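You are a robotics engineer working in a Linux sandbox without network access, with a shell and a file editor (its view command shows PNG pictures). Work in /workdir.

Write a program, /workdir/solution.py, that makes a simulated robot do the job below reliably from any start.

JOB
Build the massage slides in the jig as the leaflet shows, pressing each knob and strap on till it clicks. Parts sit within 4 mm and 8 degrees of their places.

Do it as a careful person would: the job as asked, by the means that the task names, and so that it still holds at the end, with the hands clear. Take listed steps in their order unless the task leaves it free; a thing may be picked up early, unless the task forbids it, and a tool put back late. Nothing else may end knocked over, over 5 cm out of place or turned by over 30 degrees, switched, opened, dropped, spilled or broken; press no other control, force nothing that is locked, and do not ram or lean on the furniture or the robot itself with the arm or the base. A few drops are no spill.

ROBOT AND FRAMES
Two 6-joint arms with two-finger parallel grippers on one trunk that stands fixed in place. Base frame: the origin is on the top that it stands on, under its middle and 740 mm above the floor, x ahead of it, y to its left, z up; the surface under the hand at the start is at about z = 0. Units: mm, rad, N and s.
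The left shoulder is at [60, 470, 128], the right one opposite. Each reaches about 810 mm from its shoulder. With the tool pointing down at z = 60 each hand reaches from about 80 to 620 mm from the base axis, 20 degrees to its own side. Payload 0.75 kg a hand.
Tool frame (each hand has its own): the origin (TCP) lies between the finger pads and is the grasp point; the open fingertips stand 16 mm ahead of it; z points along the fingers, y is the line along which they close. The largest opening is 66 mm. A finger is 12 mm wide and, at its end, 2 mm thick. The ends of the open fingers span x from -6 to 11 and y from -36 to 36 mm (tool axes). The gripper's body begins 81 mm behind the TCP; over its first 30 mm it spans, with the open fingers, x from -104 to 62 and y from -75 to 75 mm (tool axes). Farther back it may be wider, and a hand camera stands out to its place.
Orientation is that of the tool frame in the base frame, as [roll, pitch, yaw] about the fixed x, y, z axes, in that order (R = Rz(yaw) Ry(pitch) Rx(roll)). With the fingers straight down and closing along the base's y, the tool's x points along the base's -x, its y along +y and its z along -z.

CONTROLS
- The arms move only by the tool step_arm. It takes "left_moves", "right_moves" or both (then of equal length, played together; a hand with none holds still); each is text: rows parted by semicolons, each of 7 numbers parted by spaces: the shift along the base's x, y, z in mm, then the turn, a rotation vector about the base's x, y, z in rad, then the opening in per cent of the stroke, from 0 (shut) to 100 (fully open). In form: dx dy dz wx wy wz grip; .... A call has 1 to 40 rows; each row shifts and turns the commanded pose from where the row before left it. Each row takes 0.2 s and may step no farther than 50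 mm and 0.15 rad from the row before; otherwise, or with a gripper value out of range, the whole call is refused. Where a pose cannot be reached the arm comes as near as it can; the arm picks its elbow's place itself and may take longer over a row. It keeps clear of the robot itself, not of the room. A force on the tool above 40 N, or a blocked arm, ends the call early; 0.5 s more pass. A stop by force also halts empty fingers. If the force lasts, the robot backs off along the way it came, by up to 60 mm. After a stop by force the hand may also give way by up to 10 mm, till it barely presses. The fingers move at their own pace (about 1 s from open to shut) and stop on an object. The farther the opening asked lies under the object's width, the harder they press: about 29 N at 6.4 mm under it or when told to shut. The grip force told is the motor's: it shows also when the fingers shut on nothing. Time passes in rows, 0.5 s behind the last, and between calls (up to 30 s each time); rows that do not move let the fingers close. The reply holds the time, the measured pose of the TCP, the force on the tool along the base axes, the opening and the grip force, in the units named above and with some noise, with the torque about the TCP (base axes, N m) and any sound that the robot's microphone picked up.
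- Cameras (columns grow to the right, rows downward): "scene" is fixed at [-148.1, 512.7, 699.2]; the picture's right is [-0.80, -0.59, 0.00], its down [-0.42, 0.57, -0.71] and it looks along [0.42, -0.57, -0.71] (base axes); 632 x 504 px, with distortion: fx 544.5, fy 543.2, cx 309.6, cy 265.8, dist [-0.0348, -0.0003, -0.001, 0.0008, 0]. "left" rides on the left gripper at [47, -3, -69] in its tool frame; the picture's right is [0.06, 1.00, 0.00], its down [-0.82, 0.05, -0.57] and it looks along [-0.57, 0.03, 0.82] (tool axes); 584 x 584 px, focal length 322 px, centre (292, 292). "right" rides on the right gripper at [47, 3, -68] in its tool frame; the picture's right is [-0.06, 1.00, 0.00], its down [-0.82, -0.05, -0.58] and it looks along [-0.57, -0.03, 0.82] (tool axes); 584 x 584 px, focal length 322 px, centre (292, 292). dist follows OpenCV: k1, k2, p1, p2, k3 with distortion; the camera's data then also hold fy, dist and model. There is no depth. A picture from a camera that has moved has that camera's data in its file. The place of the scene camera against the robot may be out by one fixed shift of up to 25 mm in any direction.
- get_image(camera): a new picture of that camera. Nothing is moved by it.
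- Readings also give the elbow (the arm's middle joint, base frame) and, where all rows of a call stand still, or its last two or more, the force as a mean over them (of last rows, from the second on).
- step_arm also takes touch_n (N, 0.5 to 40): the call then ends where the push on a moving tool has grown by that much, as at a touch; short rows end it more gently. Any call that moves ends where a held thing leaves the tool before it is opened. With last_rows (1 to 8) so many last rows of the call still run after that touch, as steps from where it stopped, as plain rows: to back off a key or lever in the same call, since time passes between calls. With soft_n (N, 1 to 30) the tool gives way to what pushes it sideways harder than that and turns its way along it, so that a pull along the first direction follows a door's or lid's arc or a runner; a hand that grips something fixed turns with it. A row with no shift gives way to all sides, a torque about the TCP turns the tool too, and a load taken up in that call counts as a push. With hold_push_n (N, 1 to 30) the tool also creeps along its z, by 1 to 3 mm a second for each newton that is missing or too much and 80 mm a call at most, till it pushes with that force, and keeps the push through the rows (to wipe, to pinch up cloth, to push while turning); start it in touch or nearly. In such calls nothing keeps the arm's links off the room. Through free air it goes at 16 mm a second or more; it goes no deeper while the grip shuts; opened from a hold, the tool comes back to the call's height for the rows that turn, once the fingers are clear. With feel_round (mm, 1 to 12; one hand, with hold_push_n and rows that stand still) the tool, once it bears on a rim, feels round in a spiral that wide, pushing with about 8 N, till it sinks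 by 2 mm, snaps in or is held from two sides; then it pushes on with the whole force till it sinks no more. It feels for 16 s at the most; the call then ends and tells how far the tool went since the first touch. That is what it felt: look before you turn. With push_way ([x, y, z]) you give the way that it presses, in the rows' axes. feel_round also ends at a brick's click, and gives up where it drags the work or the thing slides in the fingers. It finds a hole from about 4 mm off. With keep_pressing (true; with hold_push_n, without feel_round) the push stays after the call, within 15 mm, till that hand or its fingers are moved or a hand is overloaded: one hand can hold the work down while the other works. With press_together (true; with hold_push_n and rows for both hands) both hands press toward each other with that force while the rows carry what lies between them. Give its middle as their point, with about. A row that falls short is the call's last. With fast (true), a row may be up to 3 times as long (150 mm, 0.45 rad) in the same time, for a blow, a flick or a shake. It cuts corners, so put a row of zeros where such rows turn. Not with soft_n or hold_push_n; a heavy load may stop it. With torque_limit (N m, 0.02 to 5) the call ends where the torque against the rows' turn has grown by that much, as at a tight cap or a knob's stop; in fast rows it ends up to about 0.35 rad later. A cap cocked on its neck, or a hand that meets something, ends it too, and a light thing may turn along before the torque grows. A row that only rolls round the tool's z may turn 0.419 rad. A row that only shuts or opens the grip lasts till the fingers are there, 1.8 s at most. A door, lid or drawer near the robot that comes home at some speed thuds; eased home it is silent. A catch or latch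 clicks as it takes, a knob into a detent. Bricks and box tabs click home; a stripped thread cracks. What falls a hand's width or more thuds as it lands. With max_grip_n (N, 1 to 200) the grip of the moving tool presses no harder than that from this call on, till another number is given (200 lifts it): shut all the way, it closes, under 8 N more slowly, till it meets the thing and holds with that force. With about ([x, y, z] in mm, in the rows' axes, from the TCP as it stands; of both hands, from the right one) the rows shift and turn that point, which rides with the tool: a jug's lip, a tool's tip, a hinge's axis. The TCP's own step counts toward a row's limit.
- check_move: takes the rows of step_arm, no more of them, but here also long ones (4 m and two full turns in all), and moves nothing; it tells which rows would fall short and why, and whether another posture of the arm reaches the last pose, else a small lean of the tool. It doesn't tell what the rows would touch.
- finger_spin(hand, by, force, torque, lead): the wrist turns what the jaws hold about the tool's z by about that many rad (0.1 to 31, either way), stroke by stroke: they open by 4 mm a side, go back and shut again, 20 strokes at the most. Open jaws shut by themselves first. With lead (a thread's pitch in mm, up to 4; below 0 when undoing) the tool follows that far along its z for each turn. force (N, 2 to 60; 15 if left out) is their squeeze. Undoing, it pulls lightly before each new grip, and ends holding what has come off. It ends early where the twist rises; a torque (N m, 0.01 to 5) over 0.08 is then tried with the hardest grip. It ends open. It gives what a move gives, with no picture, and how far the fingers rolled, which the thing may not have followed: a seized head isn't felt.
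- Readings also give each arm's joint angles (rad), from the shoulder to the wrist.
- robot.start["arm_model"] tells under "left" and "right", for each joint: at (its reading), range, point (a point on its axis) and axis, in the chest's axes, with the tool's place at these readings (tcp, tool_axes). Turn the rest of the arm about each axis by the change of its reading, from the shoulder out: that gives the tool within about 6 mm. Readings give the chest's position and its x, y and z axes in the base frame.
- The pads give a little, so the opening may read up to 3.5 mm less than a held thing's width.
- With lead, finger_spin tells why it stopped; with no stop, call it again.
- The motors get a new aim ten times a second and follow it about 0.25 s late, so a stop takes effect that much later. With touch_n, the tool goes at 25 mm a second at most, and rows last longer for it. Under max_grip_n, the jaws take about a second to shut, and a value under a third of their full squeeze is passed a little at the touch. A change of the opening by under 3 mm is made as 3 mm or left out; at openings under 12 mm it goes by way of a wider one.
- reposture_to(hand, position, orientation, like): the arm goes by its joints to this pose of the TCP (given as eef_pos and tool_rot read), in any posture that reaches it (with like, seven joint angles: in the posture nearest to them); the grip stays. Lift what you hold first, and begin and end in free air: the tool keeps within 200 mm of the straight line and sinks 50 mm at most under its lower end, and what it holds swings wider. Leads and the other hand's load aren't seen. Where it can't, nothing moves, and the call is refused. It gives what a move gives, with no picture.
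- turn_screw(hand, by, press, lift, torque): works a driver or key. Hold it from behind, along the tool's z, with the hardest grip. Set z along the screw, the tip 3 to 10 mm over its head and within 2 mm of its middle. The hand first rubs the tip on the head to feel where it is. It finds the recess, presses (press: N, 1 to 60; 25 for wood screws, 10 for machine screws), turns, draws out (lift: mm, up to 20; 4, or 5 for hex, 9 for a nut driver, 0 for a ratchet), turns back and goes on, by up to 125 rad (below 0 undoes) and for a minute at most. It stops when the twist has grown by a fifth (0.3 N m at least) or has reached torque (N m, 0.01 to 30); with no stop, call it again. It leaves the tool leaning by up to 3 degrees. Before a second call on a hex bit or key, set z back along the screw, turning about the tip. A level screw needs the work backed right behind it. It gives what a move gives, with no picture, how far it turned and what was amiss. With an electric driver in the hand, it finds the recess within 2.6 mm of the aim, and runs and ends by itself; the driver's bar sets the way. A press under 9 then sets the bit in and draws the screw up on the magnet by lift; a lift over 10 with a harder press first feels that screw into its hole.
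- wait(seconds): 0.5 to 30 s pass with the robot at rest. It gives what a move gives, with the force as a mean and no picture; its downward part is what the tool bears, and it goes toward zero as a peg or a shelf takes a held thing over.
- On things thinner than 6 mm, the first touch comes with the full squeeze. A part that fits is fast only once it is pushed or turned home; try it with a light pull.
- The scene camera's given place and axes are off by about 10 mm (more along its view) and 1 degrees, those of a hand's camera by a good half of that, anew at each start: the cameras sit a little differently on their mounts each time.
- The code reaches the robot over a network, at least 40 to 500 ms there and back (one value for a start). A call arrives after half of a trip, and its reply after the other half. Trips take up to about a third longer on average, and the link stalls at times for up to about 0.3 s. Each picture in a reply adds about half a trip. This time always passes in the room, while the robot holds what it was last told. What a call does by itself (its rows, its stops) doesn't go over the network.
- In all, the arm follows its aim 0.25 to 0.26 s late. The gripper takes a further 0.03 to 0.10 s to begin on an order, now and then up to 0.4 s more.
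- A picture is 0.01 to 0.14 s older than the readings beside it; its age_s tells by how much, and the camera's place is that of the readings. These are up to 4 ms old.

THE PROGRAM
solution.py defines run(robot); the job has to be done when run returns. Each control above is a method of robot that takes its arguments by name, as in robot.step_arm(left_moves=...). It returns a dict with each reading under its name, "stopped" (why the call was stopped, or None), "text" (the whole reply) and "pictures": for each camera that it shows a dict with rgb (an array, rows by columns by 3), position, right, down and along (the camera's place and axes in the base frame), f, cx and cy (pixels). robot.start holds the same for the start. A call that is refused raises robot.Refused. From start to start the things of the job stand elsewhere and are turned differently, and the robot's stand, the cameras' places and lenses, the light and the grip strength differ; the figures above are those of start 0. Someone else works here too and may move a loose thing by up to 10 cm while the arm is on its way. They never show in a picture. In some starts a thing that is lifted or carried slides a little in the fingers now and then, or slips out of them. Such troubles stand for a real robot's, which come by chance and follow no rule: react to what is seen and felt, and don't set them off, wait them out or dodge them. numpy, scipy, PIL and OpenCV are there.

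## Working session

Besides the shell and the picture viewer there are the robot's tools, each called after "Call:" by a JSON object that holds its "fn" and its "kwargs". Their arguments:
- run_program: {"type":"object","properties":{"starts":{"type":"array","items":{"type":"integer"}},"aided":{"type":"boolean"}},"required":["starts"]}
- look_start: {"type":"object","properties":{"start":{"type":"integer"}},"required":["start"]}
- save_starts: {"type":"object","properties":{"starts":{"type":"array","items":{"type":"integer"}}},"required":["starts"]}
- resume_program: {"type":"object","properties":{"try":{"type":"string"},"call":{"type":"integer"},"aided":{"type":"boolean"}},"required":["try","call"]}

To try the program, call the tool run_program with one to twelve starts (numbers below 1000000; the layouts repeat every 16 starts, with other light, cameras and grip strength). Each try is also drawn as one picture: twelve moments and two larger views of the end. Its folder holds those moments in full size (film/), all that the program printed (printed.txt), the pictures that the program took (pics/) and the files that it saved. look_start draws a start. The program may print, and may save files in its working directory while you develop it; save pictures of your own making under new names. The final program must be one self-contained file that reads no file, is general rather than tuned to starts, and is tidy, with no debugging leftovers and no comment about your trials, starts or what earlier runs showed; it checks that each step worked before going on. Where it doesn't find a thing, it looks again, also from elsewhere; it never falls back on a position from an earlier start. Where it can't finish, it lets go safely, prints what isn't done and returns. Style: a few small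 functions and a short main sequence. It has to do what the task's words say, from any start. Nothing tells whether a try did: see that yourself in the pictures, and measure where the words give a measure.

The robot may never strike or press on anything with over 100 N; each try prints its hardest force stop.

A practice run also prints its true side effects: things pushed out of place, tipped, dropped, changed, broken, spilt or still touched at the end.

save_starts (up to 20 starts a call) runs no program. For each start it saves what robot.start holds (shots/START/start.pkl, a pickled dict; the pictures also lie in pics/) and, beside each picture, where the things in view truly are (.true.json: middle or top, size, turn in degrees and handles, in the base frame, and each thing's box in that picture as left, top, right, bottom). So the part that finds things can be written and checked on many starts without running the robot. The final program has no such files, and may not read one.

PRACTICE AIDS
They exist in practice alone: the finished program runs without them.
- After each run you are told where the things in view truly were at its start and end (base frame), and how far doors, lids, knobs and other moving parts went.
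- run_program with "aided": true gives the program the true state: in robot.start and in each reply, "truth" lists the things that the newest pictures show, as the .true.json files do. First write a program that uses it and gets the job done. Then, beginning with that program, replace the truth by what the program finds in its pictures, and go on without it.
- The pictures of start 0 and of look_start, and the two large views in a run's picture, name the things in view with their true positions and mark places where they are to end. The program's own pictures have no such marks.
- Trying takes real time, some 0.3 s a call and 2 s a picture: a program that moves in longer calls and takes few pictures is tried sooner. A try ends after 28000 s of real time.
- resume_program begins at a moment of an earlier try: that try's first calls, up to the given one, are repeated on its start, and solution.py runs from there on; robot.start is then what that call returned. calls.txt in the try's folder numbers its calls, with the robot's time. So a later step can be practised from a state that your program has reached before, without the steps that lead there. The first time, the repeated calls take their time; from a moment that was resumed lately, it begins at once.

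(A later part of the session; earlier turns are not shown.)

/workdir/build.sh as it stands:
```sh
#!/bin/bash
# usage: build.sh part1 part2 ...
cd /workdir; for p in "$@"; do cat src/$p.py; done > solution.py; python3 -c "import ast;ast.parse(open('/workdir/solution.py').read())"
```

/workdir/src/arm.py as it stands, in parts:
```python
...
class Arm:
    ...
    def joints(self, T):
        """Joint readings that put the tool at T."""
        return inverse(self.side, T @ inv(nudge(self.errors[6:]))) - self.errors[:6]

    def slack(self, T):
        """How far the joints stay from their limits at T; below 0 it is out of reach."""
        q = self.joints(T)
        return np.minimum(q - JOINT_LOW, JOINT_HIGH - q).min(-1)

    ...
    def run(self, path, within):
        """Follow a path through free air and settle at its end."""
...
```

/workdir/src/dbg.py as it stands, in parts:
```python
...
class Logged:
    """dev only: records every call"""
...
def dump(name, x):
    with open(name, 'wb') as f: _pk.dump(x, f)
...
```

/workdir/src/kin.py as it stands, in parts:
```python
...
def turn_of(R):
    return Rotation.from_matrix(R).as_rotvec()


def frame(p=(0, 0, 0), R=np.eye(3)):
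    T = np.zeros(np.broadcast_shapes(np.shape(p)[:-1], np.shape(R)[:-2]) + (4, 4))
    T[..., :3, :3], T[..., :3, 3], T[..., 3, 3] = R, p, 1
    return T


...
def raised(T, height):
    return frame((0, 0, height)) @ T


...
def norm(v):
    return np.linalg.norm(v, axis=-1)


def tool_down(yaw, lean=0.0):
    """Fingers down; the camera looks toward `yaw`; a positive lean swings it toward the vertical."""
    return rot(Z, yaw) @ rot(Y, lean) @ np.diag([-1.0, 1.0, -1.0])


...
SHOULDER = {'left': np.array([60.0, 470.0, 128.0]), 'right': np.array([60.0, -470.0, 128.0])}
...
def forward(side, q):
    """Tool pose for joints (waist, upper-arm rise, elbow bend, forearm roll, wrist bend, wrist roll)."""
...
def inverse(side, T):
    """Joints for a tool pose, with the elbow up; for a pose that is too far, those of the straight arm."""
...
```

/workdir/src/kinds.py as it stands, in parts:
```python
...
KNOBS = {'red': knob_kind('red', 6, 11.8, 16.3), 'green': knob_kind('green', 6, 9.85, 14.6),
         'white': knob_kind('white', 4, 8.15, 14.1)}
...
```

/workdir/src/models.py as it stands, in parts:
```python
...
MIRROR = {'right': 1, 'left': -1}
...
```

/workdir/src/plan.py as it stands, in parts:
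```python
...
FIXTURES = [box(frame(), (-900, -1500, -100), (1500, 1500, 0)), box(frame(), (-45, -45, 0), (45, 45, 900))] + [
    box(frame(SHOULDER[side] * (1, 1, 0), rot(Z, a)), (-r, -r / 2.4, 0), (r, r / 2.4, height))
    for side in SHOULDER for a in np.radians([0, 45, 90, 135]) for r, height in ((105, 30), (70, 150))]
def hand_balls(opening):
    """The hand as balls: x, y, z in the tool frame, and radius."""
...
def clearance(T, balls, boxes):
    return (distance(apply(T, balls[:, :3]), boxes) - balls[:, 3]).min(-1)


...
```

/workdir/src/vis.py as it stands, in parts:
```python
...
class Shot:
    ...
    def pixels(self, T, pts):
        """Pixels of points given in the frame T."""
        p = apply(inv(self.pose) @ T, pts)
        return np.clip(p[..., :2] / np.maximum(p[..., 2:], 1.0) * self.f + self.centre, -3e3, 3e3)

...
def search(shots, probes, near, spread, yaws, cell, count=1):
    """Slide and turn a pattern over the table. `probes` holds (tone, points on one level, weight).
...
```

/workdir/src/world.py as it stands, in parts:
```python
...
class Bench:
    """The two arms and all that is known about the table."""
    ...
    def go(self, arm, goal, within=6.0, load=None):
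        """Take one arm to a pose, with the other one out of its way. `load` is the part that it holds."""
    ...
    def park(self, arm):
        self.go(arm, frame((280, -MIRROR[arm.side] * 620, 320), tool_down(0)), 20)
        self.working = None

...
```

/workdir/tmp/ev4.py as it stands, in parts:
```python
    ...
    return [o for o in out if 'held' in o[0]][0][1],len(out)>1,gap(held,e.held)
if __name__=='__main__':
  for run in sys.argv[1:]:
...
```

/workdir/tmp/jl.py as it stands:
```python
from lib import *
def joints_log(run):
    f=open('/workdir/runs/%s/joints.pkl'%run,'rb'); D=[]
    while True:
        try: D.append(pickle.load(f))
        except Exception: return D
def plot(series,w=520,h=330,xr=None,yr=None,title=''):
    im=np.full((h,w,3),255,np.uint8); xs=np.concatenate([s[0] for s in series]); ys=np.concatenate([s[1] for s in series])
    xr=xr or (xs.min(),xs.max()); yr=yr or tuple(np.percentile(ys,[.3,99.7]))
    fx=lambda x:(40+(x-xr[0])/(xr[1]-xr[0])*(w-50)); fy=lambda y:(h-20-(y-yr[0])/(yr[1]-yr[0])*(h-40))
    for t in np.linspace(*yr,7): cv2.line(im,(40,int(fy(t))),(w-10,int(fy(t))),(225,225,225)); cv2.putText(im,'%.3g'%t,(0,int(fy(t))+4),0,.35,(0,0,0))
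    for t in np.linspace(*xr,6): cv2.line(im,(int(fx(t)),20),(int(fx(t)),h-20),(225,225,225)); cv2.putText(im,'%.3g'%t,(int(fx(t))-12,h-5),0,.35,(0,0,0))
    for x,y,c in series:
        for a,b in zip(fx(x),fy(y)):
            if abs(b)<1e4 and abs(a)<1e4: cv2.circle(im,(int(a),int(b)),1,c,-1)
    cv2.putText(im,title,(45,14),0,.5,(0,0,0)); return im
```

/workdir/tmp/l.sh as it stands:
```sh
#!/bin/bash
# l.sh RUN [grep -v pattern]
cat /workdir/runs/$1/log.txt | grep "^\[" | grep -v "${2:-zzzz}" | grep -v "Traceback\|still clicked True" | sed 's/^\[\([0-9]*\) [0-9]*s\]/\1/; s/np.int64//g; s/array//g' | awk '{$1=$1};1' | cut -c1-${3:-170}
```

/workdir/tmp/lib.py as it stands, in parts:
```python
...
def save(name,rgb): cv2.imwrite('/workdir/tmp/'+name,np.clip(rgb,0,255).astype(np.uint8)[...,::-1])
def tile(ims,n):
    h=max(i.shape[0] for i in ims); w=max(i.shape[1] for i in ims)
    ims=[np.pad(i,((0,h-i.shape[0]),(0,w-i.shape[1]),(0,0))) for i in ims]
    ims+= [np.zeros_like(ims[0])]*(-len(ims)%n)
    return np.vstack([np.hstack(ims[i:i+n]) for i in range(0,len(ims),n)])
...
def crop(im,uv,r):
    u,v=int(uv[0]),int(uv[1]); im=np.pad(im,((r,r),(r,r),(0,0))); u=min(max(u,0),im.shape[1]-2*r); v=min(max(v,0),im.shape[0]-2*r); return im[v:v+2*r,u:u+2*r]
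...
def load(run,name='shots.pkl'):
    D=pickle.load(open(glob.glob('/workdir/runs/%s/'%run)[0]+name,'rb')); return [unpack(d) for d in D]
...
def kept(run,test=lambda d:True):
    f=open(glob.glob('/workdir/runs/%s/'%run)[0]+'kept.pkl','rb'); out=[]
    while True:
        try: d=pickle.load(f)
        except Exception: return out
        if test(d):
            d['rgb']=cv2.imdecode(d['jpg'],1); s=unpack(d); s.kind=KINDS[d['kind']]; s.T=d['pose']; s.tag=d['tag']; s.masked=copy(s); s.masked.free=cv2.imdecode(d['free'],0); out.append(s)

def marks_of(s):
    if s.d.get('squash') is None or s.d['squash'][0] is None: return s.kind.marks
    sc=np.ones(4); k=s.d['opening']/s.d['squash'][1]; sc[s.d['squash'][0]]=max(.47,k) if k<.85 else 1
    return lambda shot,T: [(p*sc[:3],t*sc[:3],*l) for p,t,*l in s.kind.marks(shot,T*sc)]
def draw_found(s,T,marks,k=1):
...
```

View /workdir/runs/020_start13/film.png

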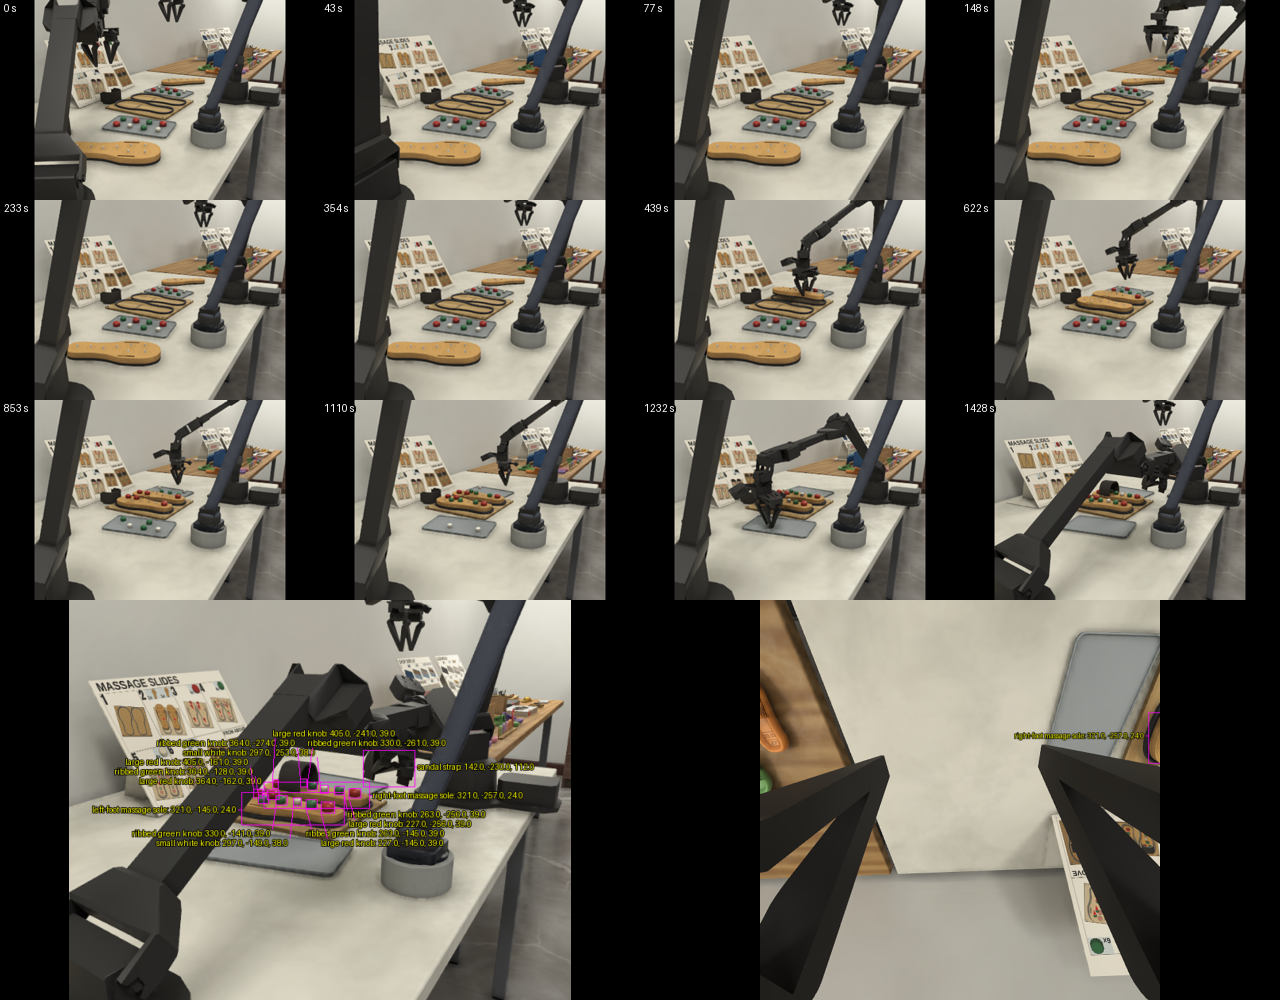

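```bash
cd /workdir/tmp; ./l.sh 020_start18 "down" 240 | awk '$1>=276 && $1<=345'; ./l.sh 020_start18 "down" 200 | grep -B2 -A3 "has been moved" | head -30
```

```text
277 DONE 6 red knob
277 plan red knob 0 cost 1.94 2.14 grip ((1), (2)) to 1 [ 408.75 -106.23 29.41] -90.11
281 lying red knob 0.91 71 [-0.85 0.26 -0.05 -0. 0. 0. ] truth (([-2.86, -3.35, -0.08]), 0)
284 gripped 20.6 [-1.9 -4.5 9.3] [-2.02 -1.86 -1.11 0. -0.01 0. ]
285 said: ['stopped in row 2 (right hand): the held thing left the tool; the commanded pose is now the measured one']
285 TROUBLE the right arm was stopped
290 hunt ['red knob'] [377.53 93.8 0. ]
296 found red knob [391.73 109.31 12.13] 1.0 74 truth (([-3.73, -2.31, -0.13]), 0)
296 plan red knob 0 cost 3.65 3.99 grip ((1), (3)) to 1 [ 408.75 -106.23 29.41] -90.11
302 lying red knob 0.85 71 [-1.83 0.88 -0.07 -0. 0. 0. ] truth (([-1.91, -3.19, -0.07]), 0)
305 gripped 0.0 [-1.5 -3. 3.3] [-4.86 0.37 -1.64 -0. -0.02 -0. ]
305 TROUBLE the fingers shut beside the red knob
309 hunt ['red knob'] [390.94 113.61 0. ]
314 found red knob [396.45 120.68 12.15] 0.78 58 truth (([-3.45, -2.68, -0.15]), 0)
314 plan red knob 0 cost 3.65 3.99 grip ((1), (3)) to 1 [ 408.75 -106.23 29.41] -90.11
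321 lying red knob 0.83 65 [-1.31 -0.3 -0.07 -0. 0. 0. ] truth (([-2.15, -2.38, -0.08]), 0)
327 gripped 0.0 [-1. -1.1 1.4] [-0.21 -1.21 -0.03 0. -0. 0. ]
327 TROUBLE the fingers shut beside the red knob
331 hunt ['red knob'] [396.2 119.47 0. ]
336 found red knob [411.37 138.37 8.14] 1.0 74 truth (([-4.37, -2.37, 3.86]), 0)
336 plan red knob 0 cost 4.24 4.41 grip ((0), (3)) to 1 [ 408.75 -106.23 29.41] -90.11
338 lying red knob 0.78 65 [ 0.93 -7.02 0.03 0. -0. -0. ] truth (([-5.3 , 4.65, 3.83]), 0)
451 plan green knob 0 cost 0.04 0.07 grip ((1), (0)) to 1 [267.85 -91.71 31.05] -89.98
453 lying green knob 0.94 59 [-3.3 17.4 0.01 0. 0. -0. ] truth (([-3.76, -3.12, -0.29]), 0)
453 TROUBLE the green knob has been moved
453 plan green knob 0 cost 0.91 0.07 grip ((1), (0)) to 1 [267.85 -91.71 31.05] -89.98
458 lying green knob 0.96 69 [-0.88 1.84 -0.01 -0. 0. 0. ] truth (([-2.88, -4.96, -0.28]), 0)
469 gripped 18.5 [-3.2 -7.2 -0.9] [-0.25 0.21 -0.13 -0. -0.01 0. ]
--
490 plan green knob 0 cost 0.51 0.65 grip ((1), (1)) to 1 [335.26 -85.19 29.19] -89.84
492 lying green knob 0.93 64 [-5.73 16.91 -0.02 0. 0. 0. ] truth (([-2.47, -2.76, -0.27]), 0)
492 TROUBLE the green knob has been moved
492 plan green knob 0 cost 1.73 0.65 grip ((1), (1)) to 1 [335.26 -85.19 29.19] -89.84
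496 lying green knob 0.9 63 [ 0.12 0.16 -0.03 0. -0. -0. ] truth (([-2.58, -2.93, -0.25]), 0)
502 gripped 17.8 [ -3.7 -11.2 0.3] [-0.45 -1.48 0.27 0. -0. 0. ]
--
521 plan green knob 0 cost 0.5 0.52 grip ((1), (1)) to 1 [369.54 -72.29 29.29] -89.95
525 lying green knob 0.95 60 [-3.72 17.4 -0.01 -0. 0. -0. ] truth (([-3.48, -3.25, -0.28]), 0)
525 TROUBLE the green knob has been moved
525 plan green knob 0 cost 1.32 0.52 grip ((1), (1)) to 1 [369.54 -72.29 29.29] -89.95
527 lying green knob 0.93 65 [-0.43 0.52 -0.01 0. -0. -0. ] truth (([-3.05, -3.76, -0.27]), 0)
533 gripped 18.2 [ -7.4 -12.3 -0.1] [-0.26 0.24 -0.18 -0. 0.01 -0. ]
--
606 plan white knob 0 cost 0.51 0.68 grip ((1), (1)) to 1 [302.5 -94.43 29.17] -89.33
608 lying white knob 0.88 49 [-4.14 16.79 -0.03 0. 0. 0. ] truth (([-3.04, -2.49, -0.02]), 0)
608 TROUBLE the white knob has been moved
608 plan white knob 0 cost 0.5 0.68 grip ((1), (1)) to 1 [302.5 -94.43 29.17] -89.33
610 lying white knob 0.93 52 [-0. 0.51 -0.03 0. -0. 0. ] truth (([-3.04, -3. , 0.01]), 0)
622 gripped 14.3 [-1.2 -4.2 3.8] [-0.2 -0.31 -0.64 -0. 0.01 -0.01]
```

```bash
cd /workdir/tmp; cat > ins.py <<'E'
import sys,glob,re,numpy as np
from collections import Counter
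num=lambda s:[float(x) for x in re.findall(r'-?\d+\.?\d*(?:e-?\d+)?',s)]
C=Counter(); rows=[]
for d in sorted(sum((glob.glob('/workdir/runs/%s_*'%r) for r in sys.argv[1:] if r[0]!='-'),[])):
    cur=None
    for l in open(d+'/log.txt'):
        m=re.match(r'\[(\d+) (\d+)s\]\s*(.*)',l.replace('np.int64',''))
        if not m: continue
        n,t,x=m.groups()
        if x.startswith('plan') and 'inf' not in x:
            g=re.search(r'grip \(\((\d)\), \((\d+)\)\) to (\d+)',x); cur=dict(run=d.split('/')[-1],n=n,kind=x.split()[1],arm=g[1],grip=int(g[2]),last=g[3]=='1',felt=0,down=[],held=[])
        elif not cur: continue
        elif x.startswith('felt'): cur['felt']+=1
        elif x.startswith('down'): cur['down'].append(num(x))
        elif x.startswith('held'): cur['held'].append(num(x))
        elif x.startswith('gripped'): cur['gr']=num(x)
        elif x.startswith(('DONE','TROUBLE')):
            cur['out']='ok' if x.startswith('DONE') else x[8:]
            if cur['last'] and cur['down'] and cur['kind'] not in('left','right'):
                C[(cur['kind'] if cur['kind']=='strap' else 'knob',cur['grip'],'direct' if not cur['felt'] and cur['out']=='ok' else 'felt' if cur['out']=='ok' else 'FAIL')]+=1; rows.append(cur)
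            cur=None
for k in sorted(C): print(k,C[k])
if '-v' in sys.argv:
  for r in rows:
    if r['felt']: print(r['run'],r['n'],r['kind'],'arm',r['arm'],'grip',r['grip'],r['out'][-9:],'held',r['held'][-1][7:10],'|',' '.join('(%.1f %.1f %.1f F%d)'%(*d[1:4],d[6]) for d in r['down']))
E
python3 ins.py 020 -v
```

```text
('knob', 0, 'FAIL') 2
('knob', 0, 'direct') 133
('knob', 0, 'felt') 6
('knob', 1, 'FAIL') 3
('knob', 1, 'direct') 23
('knob', 1, 'felt') 5
('knob', 2, 'direct') 7
('knob', 2, 'felt') 1
('knob', 3, 'direct') 1
('strap', 0, 'direct') 15
('strap', 0, 'felt') 3
('strap', 1, 'direct') 3
020_start17 240 red arm 0 grip 1 not click held [2.9, -0.34, 21.76] | (-0.7 -0.4 10.3 F2) (-0.3 -1.4 9.0 F3) (0.4 -0.9 6.7 F8) (0.5 -1.7 6.6 F11)
020_start17 277 red arm 0 grip 1 not click held [2.26, -0.29, 21.14] | (-0.6 -0.4 9.6 F2) (-0.4 -0.6 7.4 F0) (0.3 -0.7 6.8 F8) (0.8 -1.3 6.6 F10)
020_start17 314 red arm 0 grip 0 ok held [4.51, -0.11, 20.65] | (-0.1 0.7 7.3 F0) (-0.3 -0.4 6.7 F6) (0.1 -0.9 6.5 F11) (0.6 -1.9 6.5 F11)
020_start17 610 white arm 0 grip 0 ok held [3.99, 0.02, 19.41] | (-0.2 0.5 8.2 F2) (-0.2 0.6 7.7 F2) (0.3 -1.0 7.5 F6) (0.8 -1.8 7.2 F13)
020_start18 135 red arm 1 grip 0 ok held [2.66, 0.0, 19.63] | (1.4 1.4 10.0 F2) (0.1 0.5 7.9 F2) (-0.1 0.8 7.1 F8) (1.0 2.0 6.3 F12)
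020_start18 250 red arm 1 grip 1 ok held [2.28, -0.08, 19.75] | (-0.6 -0.9 8.2 F0) (2.2 -0.1 8.3 F1) (1.6 -0.5 7.1 F5) (1.9 -0.1 7.0 F10)
020_start18 492 green arm 1 grip 1 ok held [4.78, -0.02, 21.09] | (0.6 -0.9 9.5 F3) (0.5 -0.7 9.0 F4) (0.6 0.2 8.4 F11)
020_start19 324 green arm 1 grip 0 ok held [1.31, 0.0, 19.89] | (0.4 -0.3 8.6 F2) (0.9 -0.6 7.1 F1) (2.1 1.4 6.8 F4) (2.6 2.4 6.0 F11)
020_start20 538 white arm 0 grip 0 not click held [2.43, 0.03, 19.3] | (-0.3 0.4 9.4 F0) (-0.3 0.2 9.4 F0) (-1.2 -2.3 8.1 F2) (-0.6 -2.9 7.1 F12)
020_start20 667 strap arm 1 grip 0 ok held [2.17, -0.08, 60.13] | (0.1 0.5 16.0 F2) (0.3 0.1 13.3 F2) (0.0 -0.1 12.5 F13) (0.3 0.2 12.5 F11)
020_start22 587 white arm 1 grip 0 ok held [2.45, 0.07, 22.48] | (0.1 -1.5 8.0 F0) (0.5 -0.9 7.3 F1) (1.6 0.9 6.2 F5) (1.8 1.1 6.0 F8)
020_start22 742 strap arm 1 grip 0 ok held [2.47, -0.96, 64.95] | (1.3 1.3 18.4 F1) (0.3 1.1 14.5 F0) (0.1 1.6 13.3 F4) (0.2 2.9 13.1 F7)
020_start24 247 red arm 0 grip 1 ok held [2.71, -0.2, 20.9] | (0.2 -0.4 11.4 F2) (0.7 -0.6 9.4 F2) (1.5 -1.9 6.8 F11) (1.8 -2.3 6.7 F10)
020_start26 191 red arm 1 grip 0 ok held [1.54, -0.15, 20.56] | (-1.1 -0.7 8.2 F0) (0.2 -0.5 8.0 F1) (1.1 1.3 6.4 F8) (1.7 2.1 5.4 F9) (1.7 2.2 5.4 F10)
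020_start26 274 red arm 0 grip 2 ok held [6.2, 0.1, 19.69] | (-0.6 -0.7 8.4 F1) (-0.9 -0.4 6.5 F5) (-0.4 -0.8 6.5 F7) (0.9 -1.6 6.4 F7)
020_start26 397 green arm 0 grip 0 not click held [4.63, -0.21, 19.85] | (-0.8 0.9 7.4 F1) (-0.6 -0.6 7.1 F0) (-0.5 -1.5 6.8 F10) (-0.4 -2.2 6.5 F12)
020_start26 459 green arm 0 grip 1 ok held [4.73, 0.06, 20.15] | (0.6 -0.7 12.7 F0) (-2.1 -1.5 9.0 F0) (-0.6 -0.7 7.6 F3) (-0.2 -0.8 7.5 F7)
020_start26 491 green arm 0 grip 1 not click held [5.32, 0.04, 20.26] | (0.7 0.8 8.9 F2) (-0.5 -0.8 8.1 F2) (0.0 -2.2 6.4 F10) (-0.1 -2.5 6.4 F11)
020_start26 652 white arm 0 grip 1 ok held [4.68, -0.12, 19.08] | (-0.7 -1.0 12.6 F0) (0.3 0.1 9.5 F1) (0.7 -0.8 9.9 F0) (1.1 -0.7 6.6 F7)
020_start30 622 strap arm 1 grip 0 ok held [3.53, -1.53, 56.71] | (-0.8 -0.4 14.0 F-1) (0.1 0.1 13.9 F3) (0.7 0.4 12.2 F2) (0.9 0.5 11.3 F10) (1.2 0.6 11.2 F18)
```

```bash
cd /workdir/tmp; cat > v2.py <<'E'
from lib import *
# v2.py run:n[:tag] ...  crops round the part
ims=[]; k=2; r=150
for a in sys.argv[1:]:
    if a[0]=='-': k,r=map(int,a[1:].split(',')); continue
    run,n,*tag=a.split(':'); lo,*hi=map(int,n.split('-')); hi=hi[0] if hi else lo
    for s in kept(run,lambda d:lo<=d['n']<=hi and (d['tag'] in tag if tag else d['tag']!='base')):
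        im=crop(draw_found(s,s.T,marks_of(s),k=k),s.pixels(s.T,(0,0,5))*k,r)
        cv2.putText(im,'%s %d %s'%(run[9:],s.n,s.tag),(5,18),0,0.6,(0,0,255),2); ims.append(im)
save('m.png',tile(ims,min(len(ims),1560//(2*r))))
E
python3 v2.py 020_start17:245-298 020_start20:545-562 020_start26:403-420; ./l.sh 020_start17 | awk '$1>=250 && $1<=298' | grep -v "plan"| cut -c1-150
```

```text
250 held 0.95 [-0.31 -0.47 -1.82 -0. -0. 0. ] [ 3.04 0.06 21.76] open 22.2
252 held 0.78 [ 0.09 -0.02 0.01 -0. -0. -0. ] [ 2.99 0.13 21.76] open 22.2
252 base 1.0 228 [-0.84 0.5 0.49 0.01 0. 0.01]
255 held 0.81 [-0.37 -0.3 0.02 -0. 0. 0. ] [ 2.9 -0.34 21.76] open 22.2
255 base 1.0 205 [ 0.07 0.14 0.09 0. -0. 0. ]
256 down 9.5 [-0.72 -0.39 10.28] [ 0.2 -0.3 2.5]
257 down 7.5 [-0.3 -1.35 8.99] [ 1.9 -1.9 3.2]
258 down 5.0 [ 0.37 -0.86 6.7 ] [ 1. -4.1 8. ]
259 down 2.5 [ 0.5 -1.69 6.6 ] [ 3.1 -6.5 11.8]
260 push [ 0.69 -1.97 6.6 ] [ 0.9 -0.5 12.5]
261 said: ['the left tool went since the first touch: [2.2, -3.5, -4.6]']
262 felt 19 [ 3.37 -5.74 1.79] [-0.5 -0.5 6.9]
263 said: ['the left tool went since the first touch: [-2.7, -3.8, -1.6]']
264 felt 28 [ 0.74 -10.04 0.32] [-0.2 -1. 7.2]
265 TROUBLE the red knob did not click
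268 down 20 [ 0.73 -1.01 20.26] [-0.4 -1.3 3.1]
269 down 15 [ 0.36 0.16 14.26] [ 0.9 -1.1 3.4]
270 down 10 [ 0.22 0.31 10.36] [ 0.5 -1.5 3.4]
271 down 6 [0.5 0.22 5.7 ] [ 1.5 -2.3 2.6]
272 down 3 [-0.1 -0.38 3.26] [ 0.3 -1.2 3.9]
273 down 0 [ 0.09 -0.59 0.4 ] [-0.1 -1.6 3.6]
279 lying red knob 0.62 48 [-1.19 4.49 -0.02 -0. -0. 0. ] truth (([ 1.57, 2.58, -1.51]), 0)
283 gripped 22.2 [ 1.6 -1.1 8.8] [ 1.03 0.51 1.67 -0. -0. -0. ]
285 held 0.98 [ 0.58 -0.13 -1.36 -0. 0. -0. ] [ 2.37 -0.01 21.14] open 22.2
288 held 0.77 [ 0.24 0.08 0.01 -0. -0. -0. ] [ 2.32 0.24 21.14] open 22.2
288 base 1.0 226 [-1.52 -1.25 -0.07 0. 0. -0.01]
290 held 0.79 [-0.42 -0.31 0.01 -0. -0. -0. ] [ 2.26 -0.29 21.14] open 22.2
290 base 1.0 204 [-0.14 0.41 -0.08 -0. -0. -0. ]
291 down 9.5 [-0.56 -0.38 9.59] [ 1.6 -4.1 2.7]
292 down 7.5 [-0.41 -0.61 7.39] [-5.7 9.1 -0.2]
293 down 5.0 [ 0.34 -0.74 6.81] [ 2.1 -5.3 8.7]
294 down 2.5 [ 0.77 -1.26 6.63] [ 3.1 -6. 10.4]
295 push [ 0.87 -1.26 6.63] [ 2.1 -5.3 12.9]
296 said: ['the left tool went since the first touch: [2.0, -4.8, -1.7]', 'stopped in row 5 (left hand): it sank and bears again, or is held from two 
296 felt 19 [ 2.65 -5.86 4.94] [-5.6 9.1 -0.6]
297 said: ['the left tool went since the first touch: [4.3, -4.2, -7.1]', 'stopped in row 5 (left hand): it sank and bears again, or is held from two 
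297 felt 28 [ 8.85 -13.21 -4.7 ] [-4.2 6.7 6.2]
298 TROUBLE the red knob did not click
```

View /workdir/tmp/m.png

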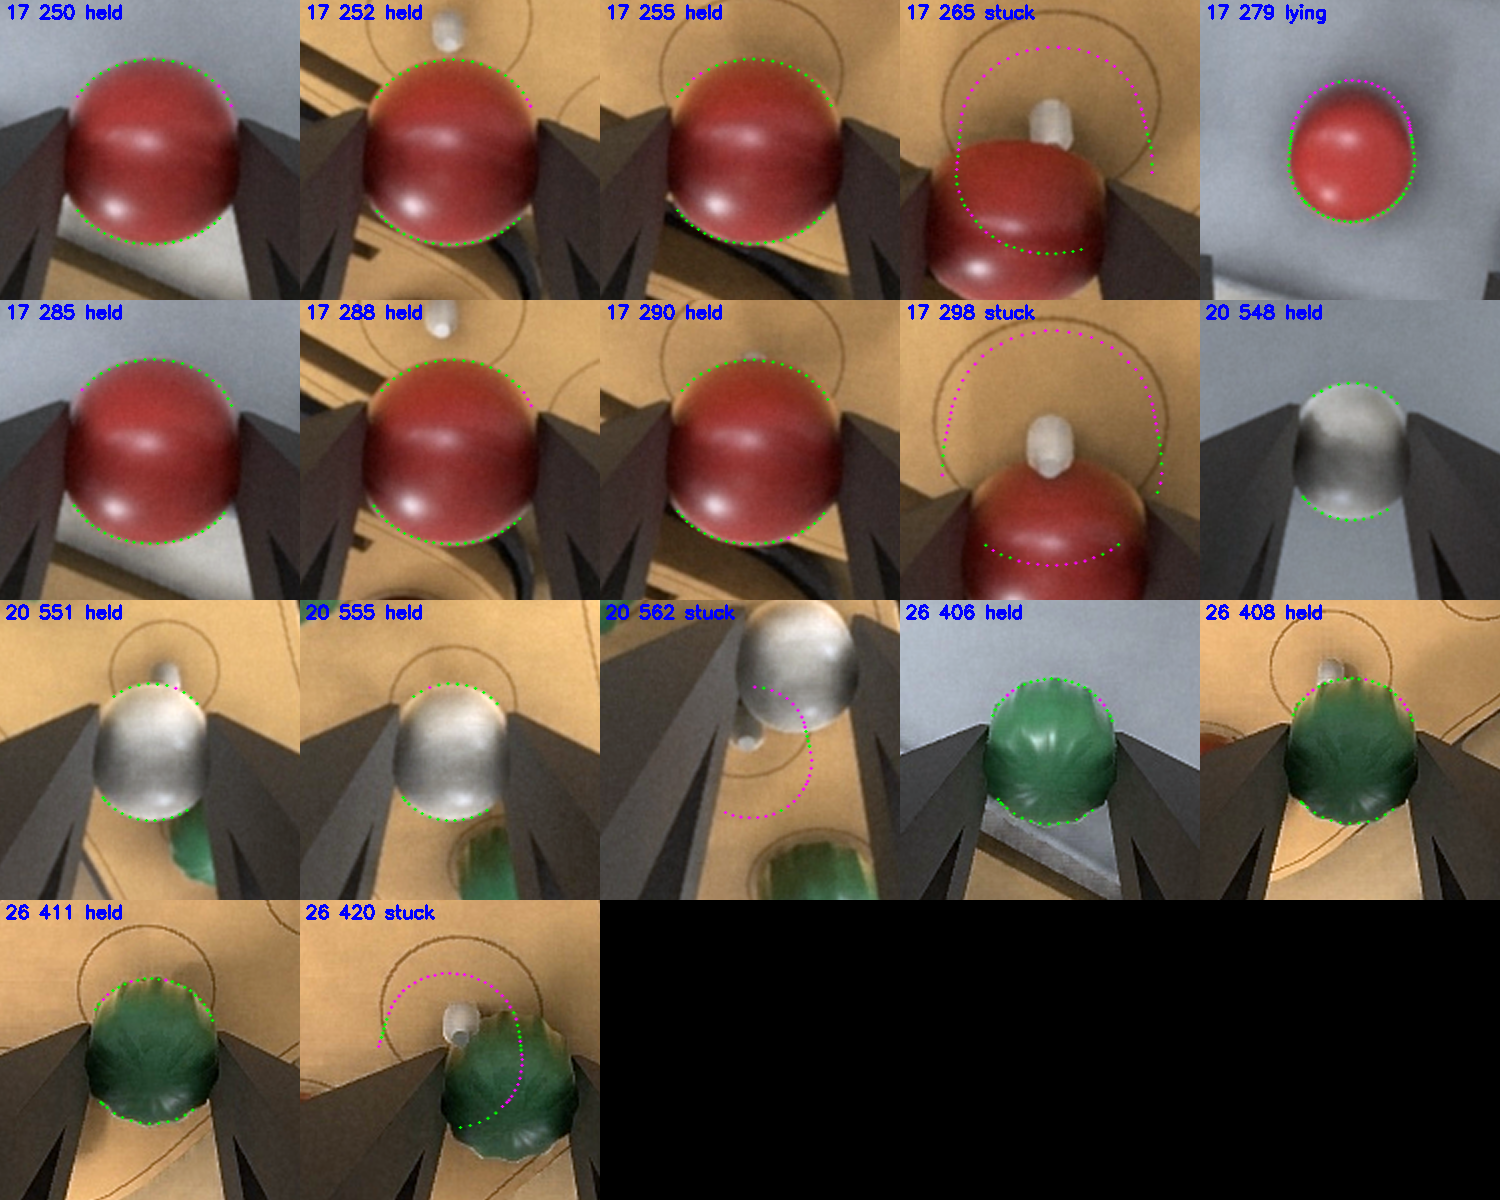

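```bash
cd /workdir/tmp; cat > bias.py <<'E'
from jl import *
import re
num=lambda s:[float(x) for x in re.findall(r'-?\d+\.?\d*(?:e-?\d+)?',s)]
R=[]
for d in sorted(sum((glob.glob('/workdir/runs/%s_*'%r) for r in sys.argv[1:]),[])):
    cur=None
    for l in open(d+'/log.txt'):
        m=re.match(r'\[(\d+) (\d+)s\]\s*(.*)',l.replace('np.int64',''))
        if not m: continue
        n,t,x=m.groups()
        if x.startswith('plan') and 'inf' not in x:
            g=re.search(r'grip \(\((\d)\), \((\d+)\)\) to (\d+) (.*)',x); cur=dict(run=d.split('/')[-1],n=n,kind=x.split()[1],arm=int(g[1]),grip=int(g[2]),last=g[3]=='1',felt=0,down=[],push=[],goal=np.array(num(g[4])[:3]))
        elif not cur: continue
        elif x.startswith('felt'): cur['felt']+=1
        elif x.startswith('down'): cur['down'].append(num(x))
        elif x.startswith('push'): cur['push'].append([-9]+num(x))
        elif x.startswith('held'): cur['held']=num(x)
        elif x.startswith(('DONE','TROUBLE')):
            if cur['last'] and cur['down'] and cur['kind'] in KNOBS: R.append(cur)
            cur=None
def rt(r,p):
    u=(r['goal']-SHOULDER[['left','right'][r['arm']]])[:2]; u/=norm(u); return np.array([u@p[1:3],u[0]*p[2]-u[1]*p[1],p[3],p[6]])
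ims=[]
for arm in (0,1):
    S=[]; S2=[]
    for felt,c in ((0,(0,150,0)),(1,(255,0,0))):
        P=np.array([rt(r,p) for r in R if r['arm']==arm and bool(r['felt'])==felt for p in r['down']+r['push']])
        if len(P): S.append((P[:,0],P[:,2],c)); S2.append((P[:,1],P[:,2],c))
    ims+=[plot(S,xr=(-4,4),yr=(-3,12),title='arm %d radial vs height'%arm),plot(S2,xr=(-4,4),yr=(-3,12),title='tangential')]
    P=np.array([rt(r,p) for r in R if r['arm']==arm for p in r['down']+r['push']]); ims.append(plot([(P[:,3],P[:,2],(0,0,0))],xr=(-5,30),yr=(-3,12),title='force vs height'))
save('m.png',tile(ims,3))
for run in sorted({r['run'] for r in R}):
    for arm in (0,1):
        E=np.array([rt(r,min(r['down']+r['push'],key=lambda p:abs(p[3]-2))) for r in R if r['run']==run and r['arm']==arm and not r['felt']])
        if len(E): print(run,arm,len(E),'felt',sum(r['felt']>0 for r in R if r['run']==run and r['arm']==arm),'in-socket offset',E.mean(0)[:2],E.std(0)[:2],'heldz',np.mean([r['held'][9] for r in R if r['run']==run and r['arm']==arm]).round(1))
E
python3 bias.py 020
```

```text
020_start13 1 16 felt 0 in-socket offset [0.37 0.25] [0.5  0.34] heldz 19.7
020_start17 0 6 felt 4 in-socket offset [-0.25 -0.09] [0.45 0.37] heldz 20.9
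020_start17 1 8 felt 0 in-socket offset [-0.5   0.66] [0.54 0.2 ] heldz 20.2
020_start18 0 2 felt 0 in-socket offset [-0.23 -0.37] [0.12 0.1 ] heldz 19.5
020_start18 1 11 felt 3 in-socket offset [-0.02  0.03] [0.6  0.32] heldz 20.7
020_start19 0 4 felt 0 in-socket offset [0.71 0.45] [0.41 0.13] heldz 20.3
020_start19 1 11 felt 1 in-socket offset [0.47 0.38] [0.53 0.33] heldz 21.0
020_start20 0 5 felt 1 in-socket offset [-0.19 -0.42] [1.01 0.32] heldz 19.4
020_start20 1 11 felt 0 in-socket offset [-0.22 -0.65] [0.45 0.29] heldz 19.9
020_start22 1 15 felt 1 in-socket offset [-0.03 -0.21] [0.64 0.29] heldz 21.1
020_start23 0 8 felt 0 in-socket offset [ 0.22 -0.97] [0.59 0.3 ] heldz 20.8
020_start23 1 8 felt 0 in-socket offset [-0.3  -0.61] [0.45 0.47] heldz 20.7
020_start24 0 5 felt 1 in-socket offset [-0.18 -0.12] [0.49 0.2 ] heldz 20.7
020_start24 1 10 felt 0 in-socket offset [0.28 0.08] [0.6  0.32] heldz 20.5
020_start26 0 3 felt 5 in-socket offset [-0.24  0.01] [0.38 0.25] heldz 19.9
020_start26 1 9 felt 1 in-socket offset [0.23 0.45] [0.4  0.12] heldz 21.1
020_start27 0 8 felt 0 in-socket offset [-0.15  0.27] [0.57 0.28] heldz 20.6
020_start27 1 8 felt 0 in-socket offset [-0.11  0.46] [0.67 0.37] heldz 20.5
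020_start30 1 16 felt 0 in-socket offset [-0.01  0.17] [0.47 0.35] heldz 20.5
```

View /workdir/tmp/m.png

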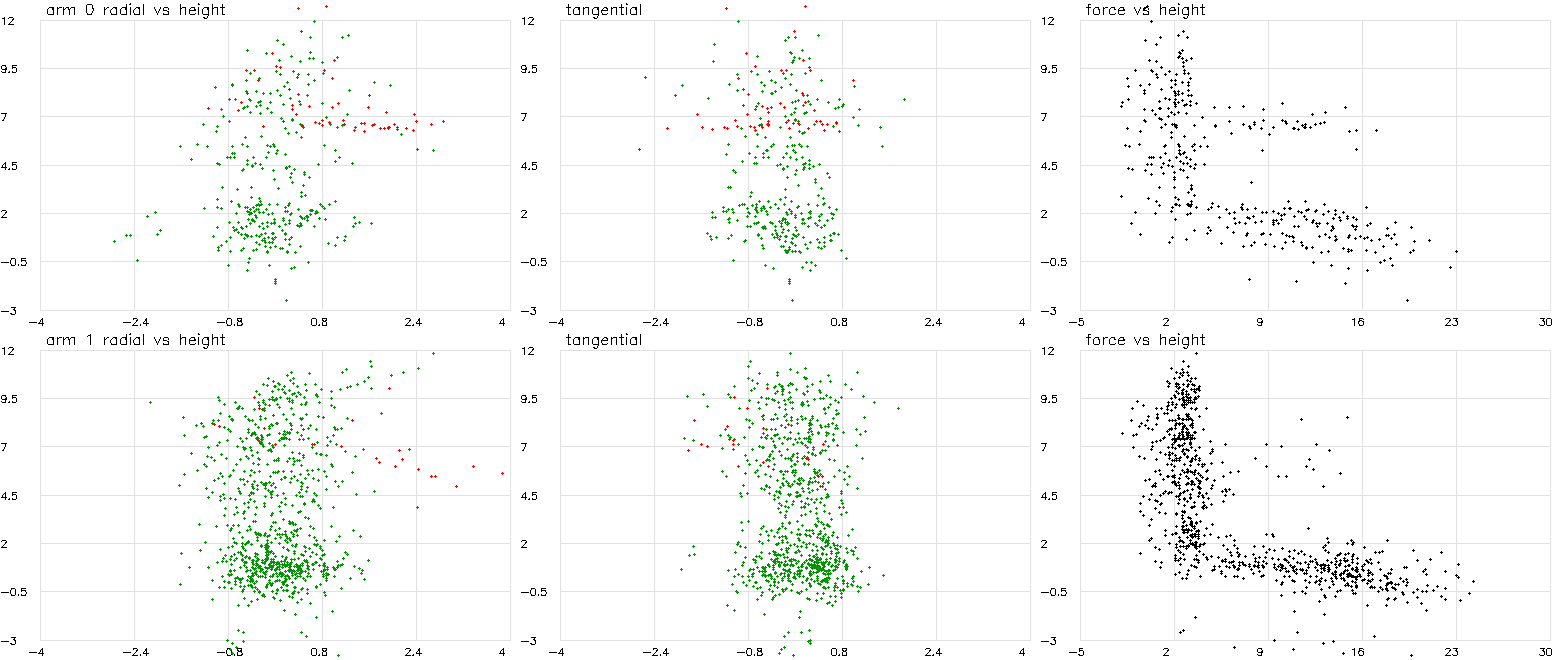

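```bash
cd /workdir
cat > src/exp7.py <<'E'


def run(robot):
    robot = Logged(robot)
    bench = Bench(robot)
    rng = np.random.default_rng(int(abs(robot.start['left_eef_pos'][0]) * 10))
    out = []
    def probe(arm, T):
        top = raised(T, 130)
        here = forward(arm.side, arm.aim)
        mid = frame((T[0, 3] * 0.3 + here[0, 3] * 0.7, T[1, 3] * 0.7 + here[1, 3] * 0.3, 200), T[:3, :3])
        q = np.linspace(arm.aim, arm.joints(top), 13)[1:]
        P = list(forward(arm.side, q)) + [raised(T, h) for h in np.arange(120, -1, -10)]
        rows, a = [], here
        for b in P:
            rows.append([*(b[:3, 3] - a[:3, 3]), *turn_of(b[:3, :3] @ a[:3, :3].T), 100]); a = b
        try:
            r = robot._r.check_move(**{arm.side + '_moves': '; '.join(' '.join('%.5f' % v for v in row) for row in rows)})
            text = r['text']
        except robot.Refused as e:
            text = 'REFUSED ' + str(e)
        out.append((arm.side, np.array(P), text))
    for arm in bench.arms:
        bench.park(arm)
    for arm in bench.arms:
        m = -MIRROR[arm.side]
        bench.go(arm, frame((300, m * 400, 220), tool_down(0)), 10)
        n = 0
        while n < 300:
            if n % 2:
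                w, r = rng.uniform(-1.7, 1.6), rng.uniform(120, 260)
                p = SHOULDER[arm.side] * (1, 1, 0) + (r * np.cos(w), m * r * np.sin(w), 20)
            else:
                p = np.array((rng.uniform(50, 200), m * rng.uniform(-260, 160), 20))
            T = frame(p, tool_down(rng.uniform(-np.pi, np.pi), rng.choice([0, 0, -0.3, -0.6, -0.9, 0.7])))
            if min(arm.slack(T), arm.slack(raised(T, 130))) > 0:
                probe(arm, T); n += 1
        bench.park(arm)
        dump('probe.pkl', out)
    print(out[0][2])
E
./build.sh kin vis models arm kinds calib plan world work dbg exp7
```

```text
(no output)
```

Call:
{"fn": "run_program", "kwargs": {"starts": [13,28], "aided": true}}

```text
start 13: the program ran to its end; ended at 231 s after 609 calls; force stops 0; side effects: none; picture: runs/021_start13/film.png
truly, at the start (base frame, mm): left-foot massage sole middle [179.0, 201.0, 15.0], turned 115.0 degrees; right-foot massage sole middle [372.0, -615.0, 15.0], turned -50.0 degrees; large red knob middle [258.0, -9.0, 12.0], turned -79.0 degrees; ribbed green knob middle [305.0, 0.0, 11.0], turned -79.0 degrees; small white knob middle [249.0, 38.0, 11.0], turned -79.0 degrees; ribbed green knob middle [202.0, 28.0, 11.0], turned -79.0 degrees; large red knob middle [164.0, -28.0, 12.0], turned -79.0 degrees; ribbed green knob middle [211.0, -19.0, 11.0], turned -79.0 degrees; large red knob middle [296.0, 47.0, 12.0], turned -79.0 degrees; small white knob middle [155.0, 19.0, 11.0], turned -79.0 degrees; sandal strap middle [407.0, 192.0, 26.0], turned -124.0 degrees; large red knob middle [372.0, -434.0, 12.0], turned -96.0 degrees; ribbed green knob middle [281.0, -377.0, 11.0], turned -96.0 degrees; small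 white knob middle [276.0, -425.0, 11.0], turned -96.0 degrees; ribbed green knob middle [329.0, -382.0, 11.0], turned -96.0 degrees; large red knob middle [324.0, -429.0, 12.0], turned -96.0 degrees
truly, at the end (base frame, mm): left-foot massage sole middle [179.0, 201.0, 15.0], turned 115.0 degrees; right-foot massage sole middle [372.0, -615.0, 15.0], turned -50.0 degrees; large red knob middle [258.0, -9.0, 12.0], turned -79.0 degrees; ribbed green knob middle [305.0, 0.0, 11.0], turned -79.0 degrees; small white knob middle [249.0, 38.0, 11.0], turned -79.0 degrees; ribbed green knob middle [202.0, 28.0, 11.0], turned -79.0 degrees; large red knob middle [164.0, -28.0, 12.0], turned -79.0 degrees; ribbed green knob middle [211.0, -19.0, 11.0], turned -79.0 degrees; large red knob middle [296.0, 47.0, 12.0], turned -79.0 degrees; small white knob middle [155.0, 19.0, 11.0], turned -79.0 degrees; sandal strap middle [407.0, 192.0, 26.0], turned -124.0 degrees; large red knob middle [372.0, -434.0, 12.0], turned -96.0 degrees; ribbed green knob middle [281.0, -377.0, 11.0], turned -96.0 degrees; small white knob middle [276.0, -425.0, 11.0], turned -96.0 degrees; ribbed green knob middle [329.0, -382.0, 11.0], turned -96.0 degrees; large red knob middle [324.0, -429.0, 12.0], turned -96.0 degrees
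every row is in reach

start 28: the program ran to its end; ended at 127 s after 609 calls; force stops 0; side effects: none; picture: runs/021_start28/film.png
truly, at the start (base frame, mm): left-foot massage sole middle [327.0, 230.0, 15.0], turned 47.0 degrees; right-foot massage sole middle [183.0, -601.0, 15.0], turned -81.0 degrees; large red knob middle [378.0, -3.0, 12.0], turned -93.0 degrees; ribbed green knob middle [426.0, -5.0, 11.0], turned -93.0 degrees; small white knob middle [380.0, 45.0, 11.0], turned -93.0 degrees; ribbed green knob middle [332.0, 48.0, 11.0], turned -93.0 degrees; large red knob middle [282.0, 2.0, 12.0], turned -93.0 degrees; ribbed green knob middle [330.0, 0.0, 11.0], turned -93.0 degrees; large red knob middle [428.0, 43.0, 12.0], turned -93.0 degrees; small white knob middle [284.0, 50.0, 11.0], turned -93.0 degrees; sandal strap middle [558.0, 98.0, 26.0], turned -71.0 degrees; large red knob middle [319.0, -424.0, 12.0], turned -95.0 degrees; ribbed green knob middle [228.0, -368.0, 11.0], turned -95.0 degrees; small white knob middle [224.0, -416.0, 11.0], turned -95.0 degrees; ribbed green knob middle [276.0, -372.0, 11.0], turned -95.0 degrees; large red knob middle [272.0, -420.0, 12.0], turned -95.0 degrees
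truly, at the end (base frame, mm): left-foot massage sole middle [327.0, 230.0, 15.0], turned 47.0 degrees; right-foot massage sole middle [183.0, -601.0, 15.0], turned -81.0 degrees; large red knob middle [378.0, -3.0, 12.0], turned -93.0 degrees; ribbed green knob middle [426.0, -5.0, 11.0], turned -93.0 degrees; small white knob middle [380.0, 45.0, 11.0], turned -93.0 degrees; ribbed green knob middle [332.0, 48.0, 11.0], turned -93.0 degrees; large red knob middle [282.0, 2.0, 12.0], turned -93.0 degrees; ribbed green knob middle [330.0, 0.0, 11.0], turned -93.0 degrees; large red knob middle [428.0, 43.0, 12.0], turned -93.0 degrees; small white knob middle [284.0, 50.0, 11.0], turned -93.0 degrees; sandal strap middle [558.0, 98.0, 26.0], turned -71.0 degrees; large red knob middle [319.0, -424.0, 12.0], turned -95.0 degrees; ribbed green knob middle [228.0, -368.0, 11.0], turned -95.0 degrees; small white knob middle [224.0, -416.0, 11.0], turned -95.0 degrees; ribbed green knob middle [276.0, -372.0, 11.0], turned -95.0 degrees; large red knob middle [272.0, -420.0, 12.0], turned -95.0 degrees
every row is in reach
```

```bash
cd /workdir/tmp; cat > pr.py <<'E'
from jl import *
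import re
from collections import Counter
D=sum((pickle.load(open('../runs/021_start%d/probe.pkl'%n,'rb')) for n in (13,28)),[])
if __name__=='__main__':
    print(Counter(re.sub(r'[-\d.]+','N',t)[:110] for _,_,t in D).most_common(6))
    print([t for _,_,t in D if 'body' in t][0][:700])
E
python3 pr.py
```

```text
[('every row is in reach', 854), ("right hand would fall short: row N, N, N, N, N, N, N, N, N (row N: the arm would meet the robot's body; short ", 37), ("left hand would fall short: row N, N, N, N, N, N, N, N, N (row N: the arm would meet the robot's body; short b", 29), ("left hand would fall short: row N, N, N, N, N, N, N (row N: the arm would meet the robot's body; short by N mm", 24), ("left hand would fall short: row N, N, N, N, N (row N: the arm would meet the robot's body; short by N mm and N", 19), ("right hand would fall short: row N, N, N, N, N, N (row N: the arm would meet the robot's body; short by N mm a", 19)]
left hand would fall short: row 17, 18, 19, 20, 21, 22, 23, 24, 25 (row 17: the arm would meet the robot's body; short by 5.0 mm and 0.0 rad; no clear posture reaches the last pose from here)
```

```bash
cd /workdir/tmp; cat >> pr.py <<'E'
S=[]   # side, pose, bad
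for side,P,t in D:
    m=re.search(r'short: row ([\d, ]+) \(row (\d+): ([^;]*)',t)
    first=int(m[2])-1 if m else len(P)
    if m and 'body' not in m[3]: continue
    for i in range(11,min(first+1,len(P))): S.append((side,P[i],i==first))
    if first<11: S.append((side,P[first],True))
side=np.array([s[0] for s in S]); T=np.array([s[1] for s in S]); bad=np.array([s[2] for s in S])
if __name__=='__main__':
    ims=[]; balls=hand_balls(66)
    for sd in ('left','right'):
        k=side==sd; sh=SHOULDER[sd]; Q=inverse(sd,T[k]); b=bad[k]; P=T[k][:,:3,3]
        ims.append(plot([(P[~b,1],P[~b,0],(0,170,0)),(P[b,1],P[b,0],(255,0,0))],title=sd+' y,x',w=780))
        own=norm((P-sh)[:,:2])<270
        c=clearance(T[k],balls,FIXTURES[1:])
        ims.append(plot([(Q[~b&own,2],c[~b&own],(0,170,0)),(Q[b&own,2],c[b&own],(255,0,0))],title='own: bend vs clearance',w=390))
        ims.append(plot([(Q[~b&~own,0],c[~b&~own],(0,170,0)),(Q[b&~own,0],c[b&~own],(255,0,0))],title='far: waist vs clearance',w=390))
    save('m.png',np.vstack([np.hstack(ims[:3]),np.hstack(ims[3:])]))
E
python3 pr.py >/dev/null
```

```text
(no output)
```

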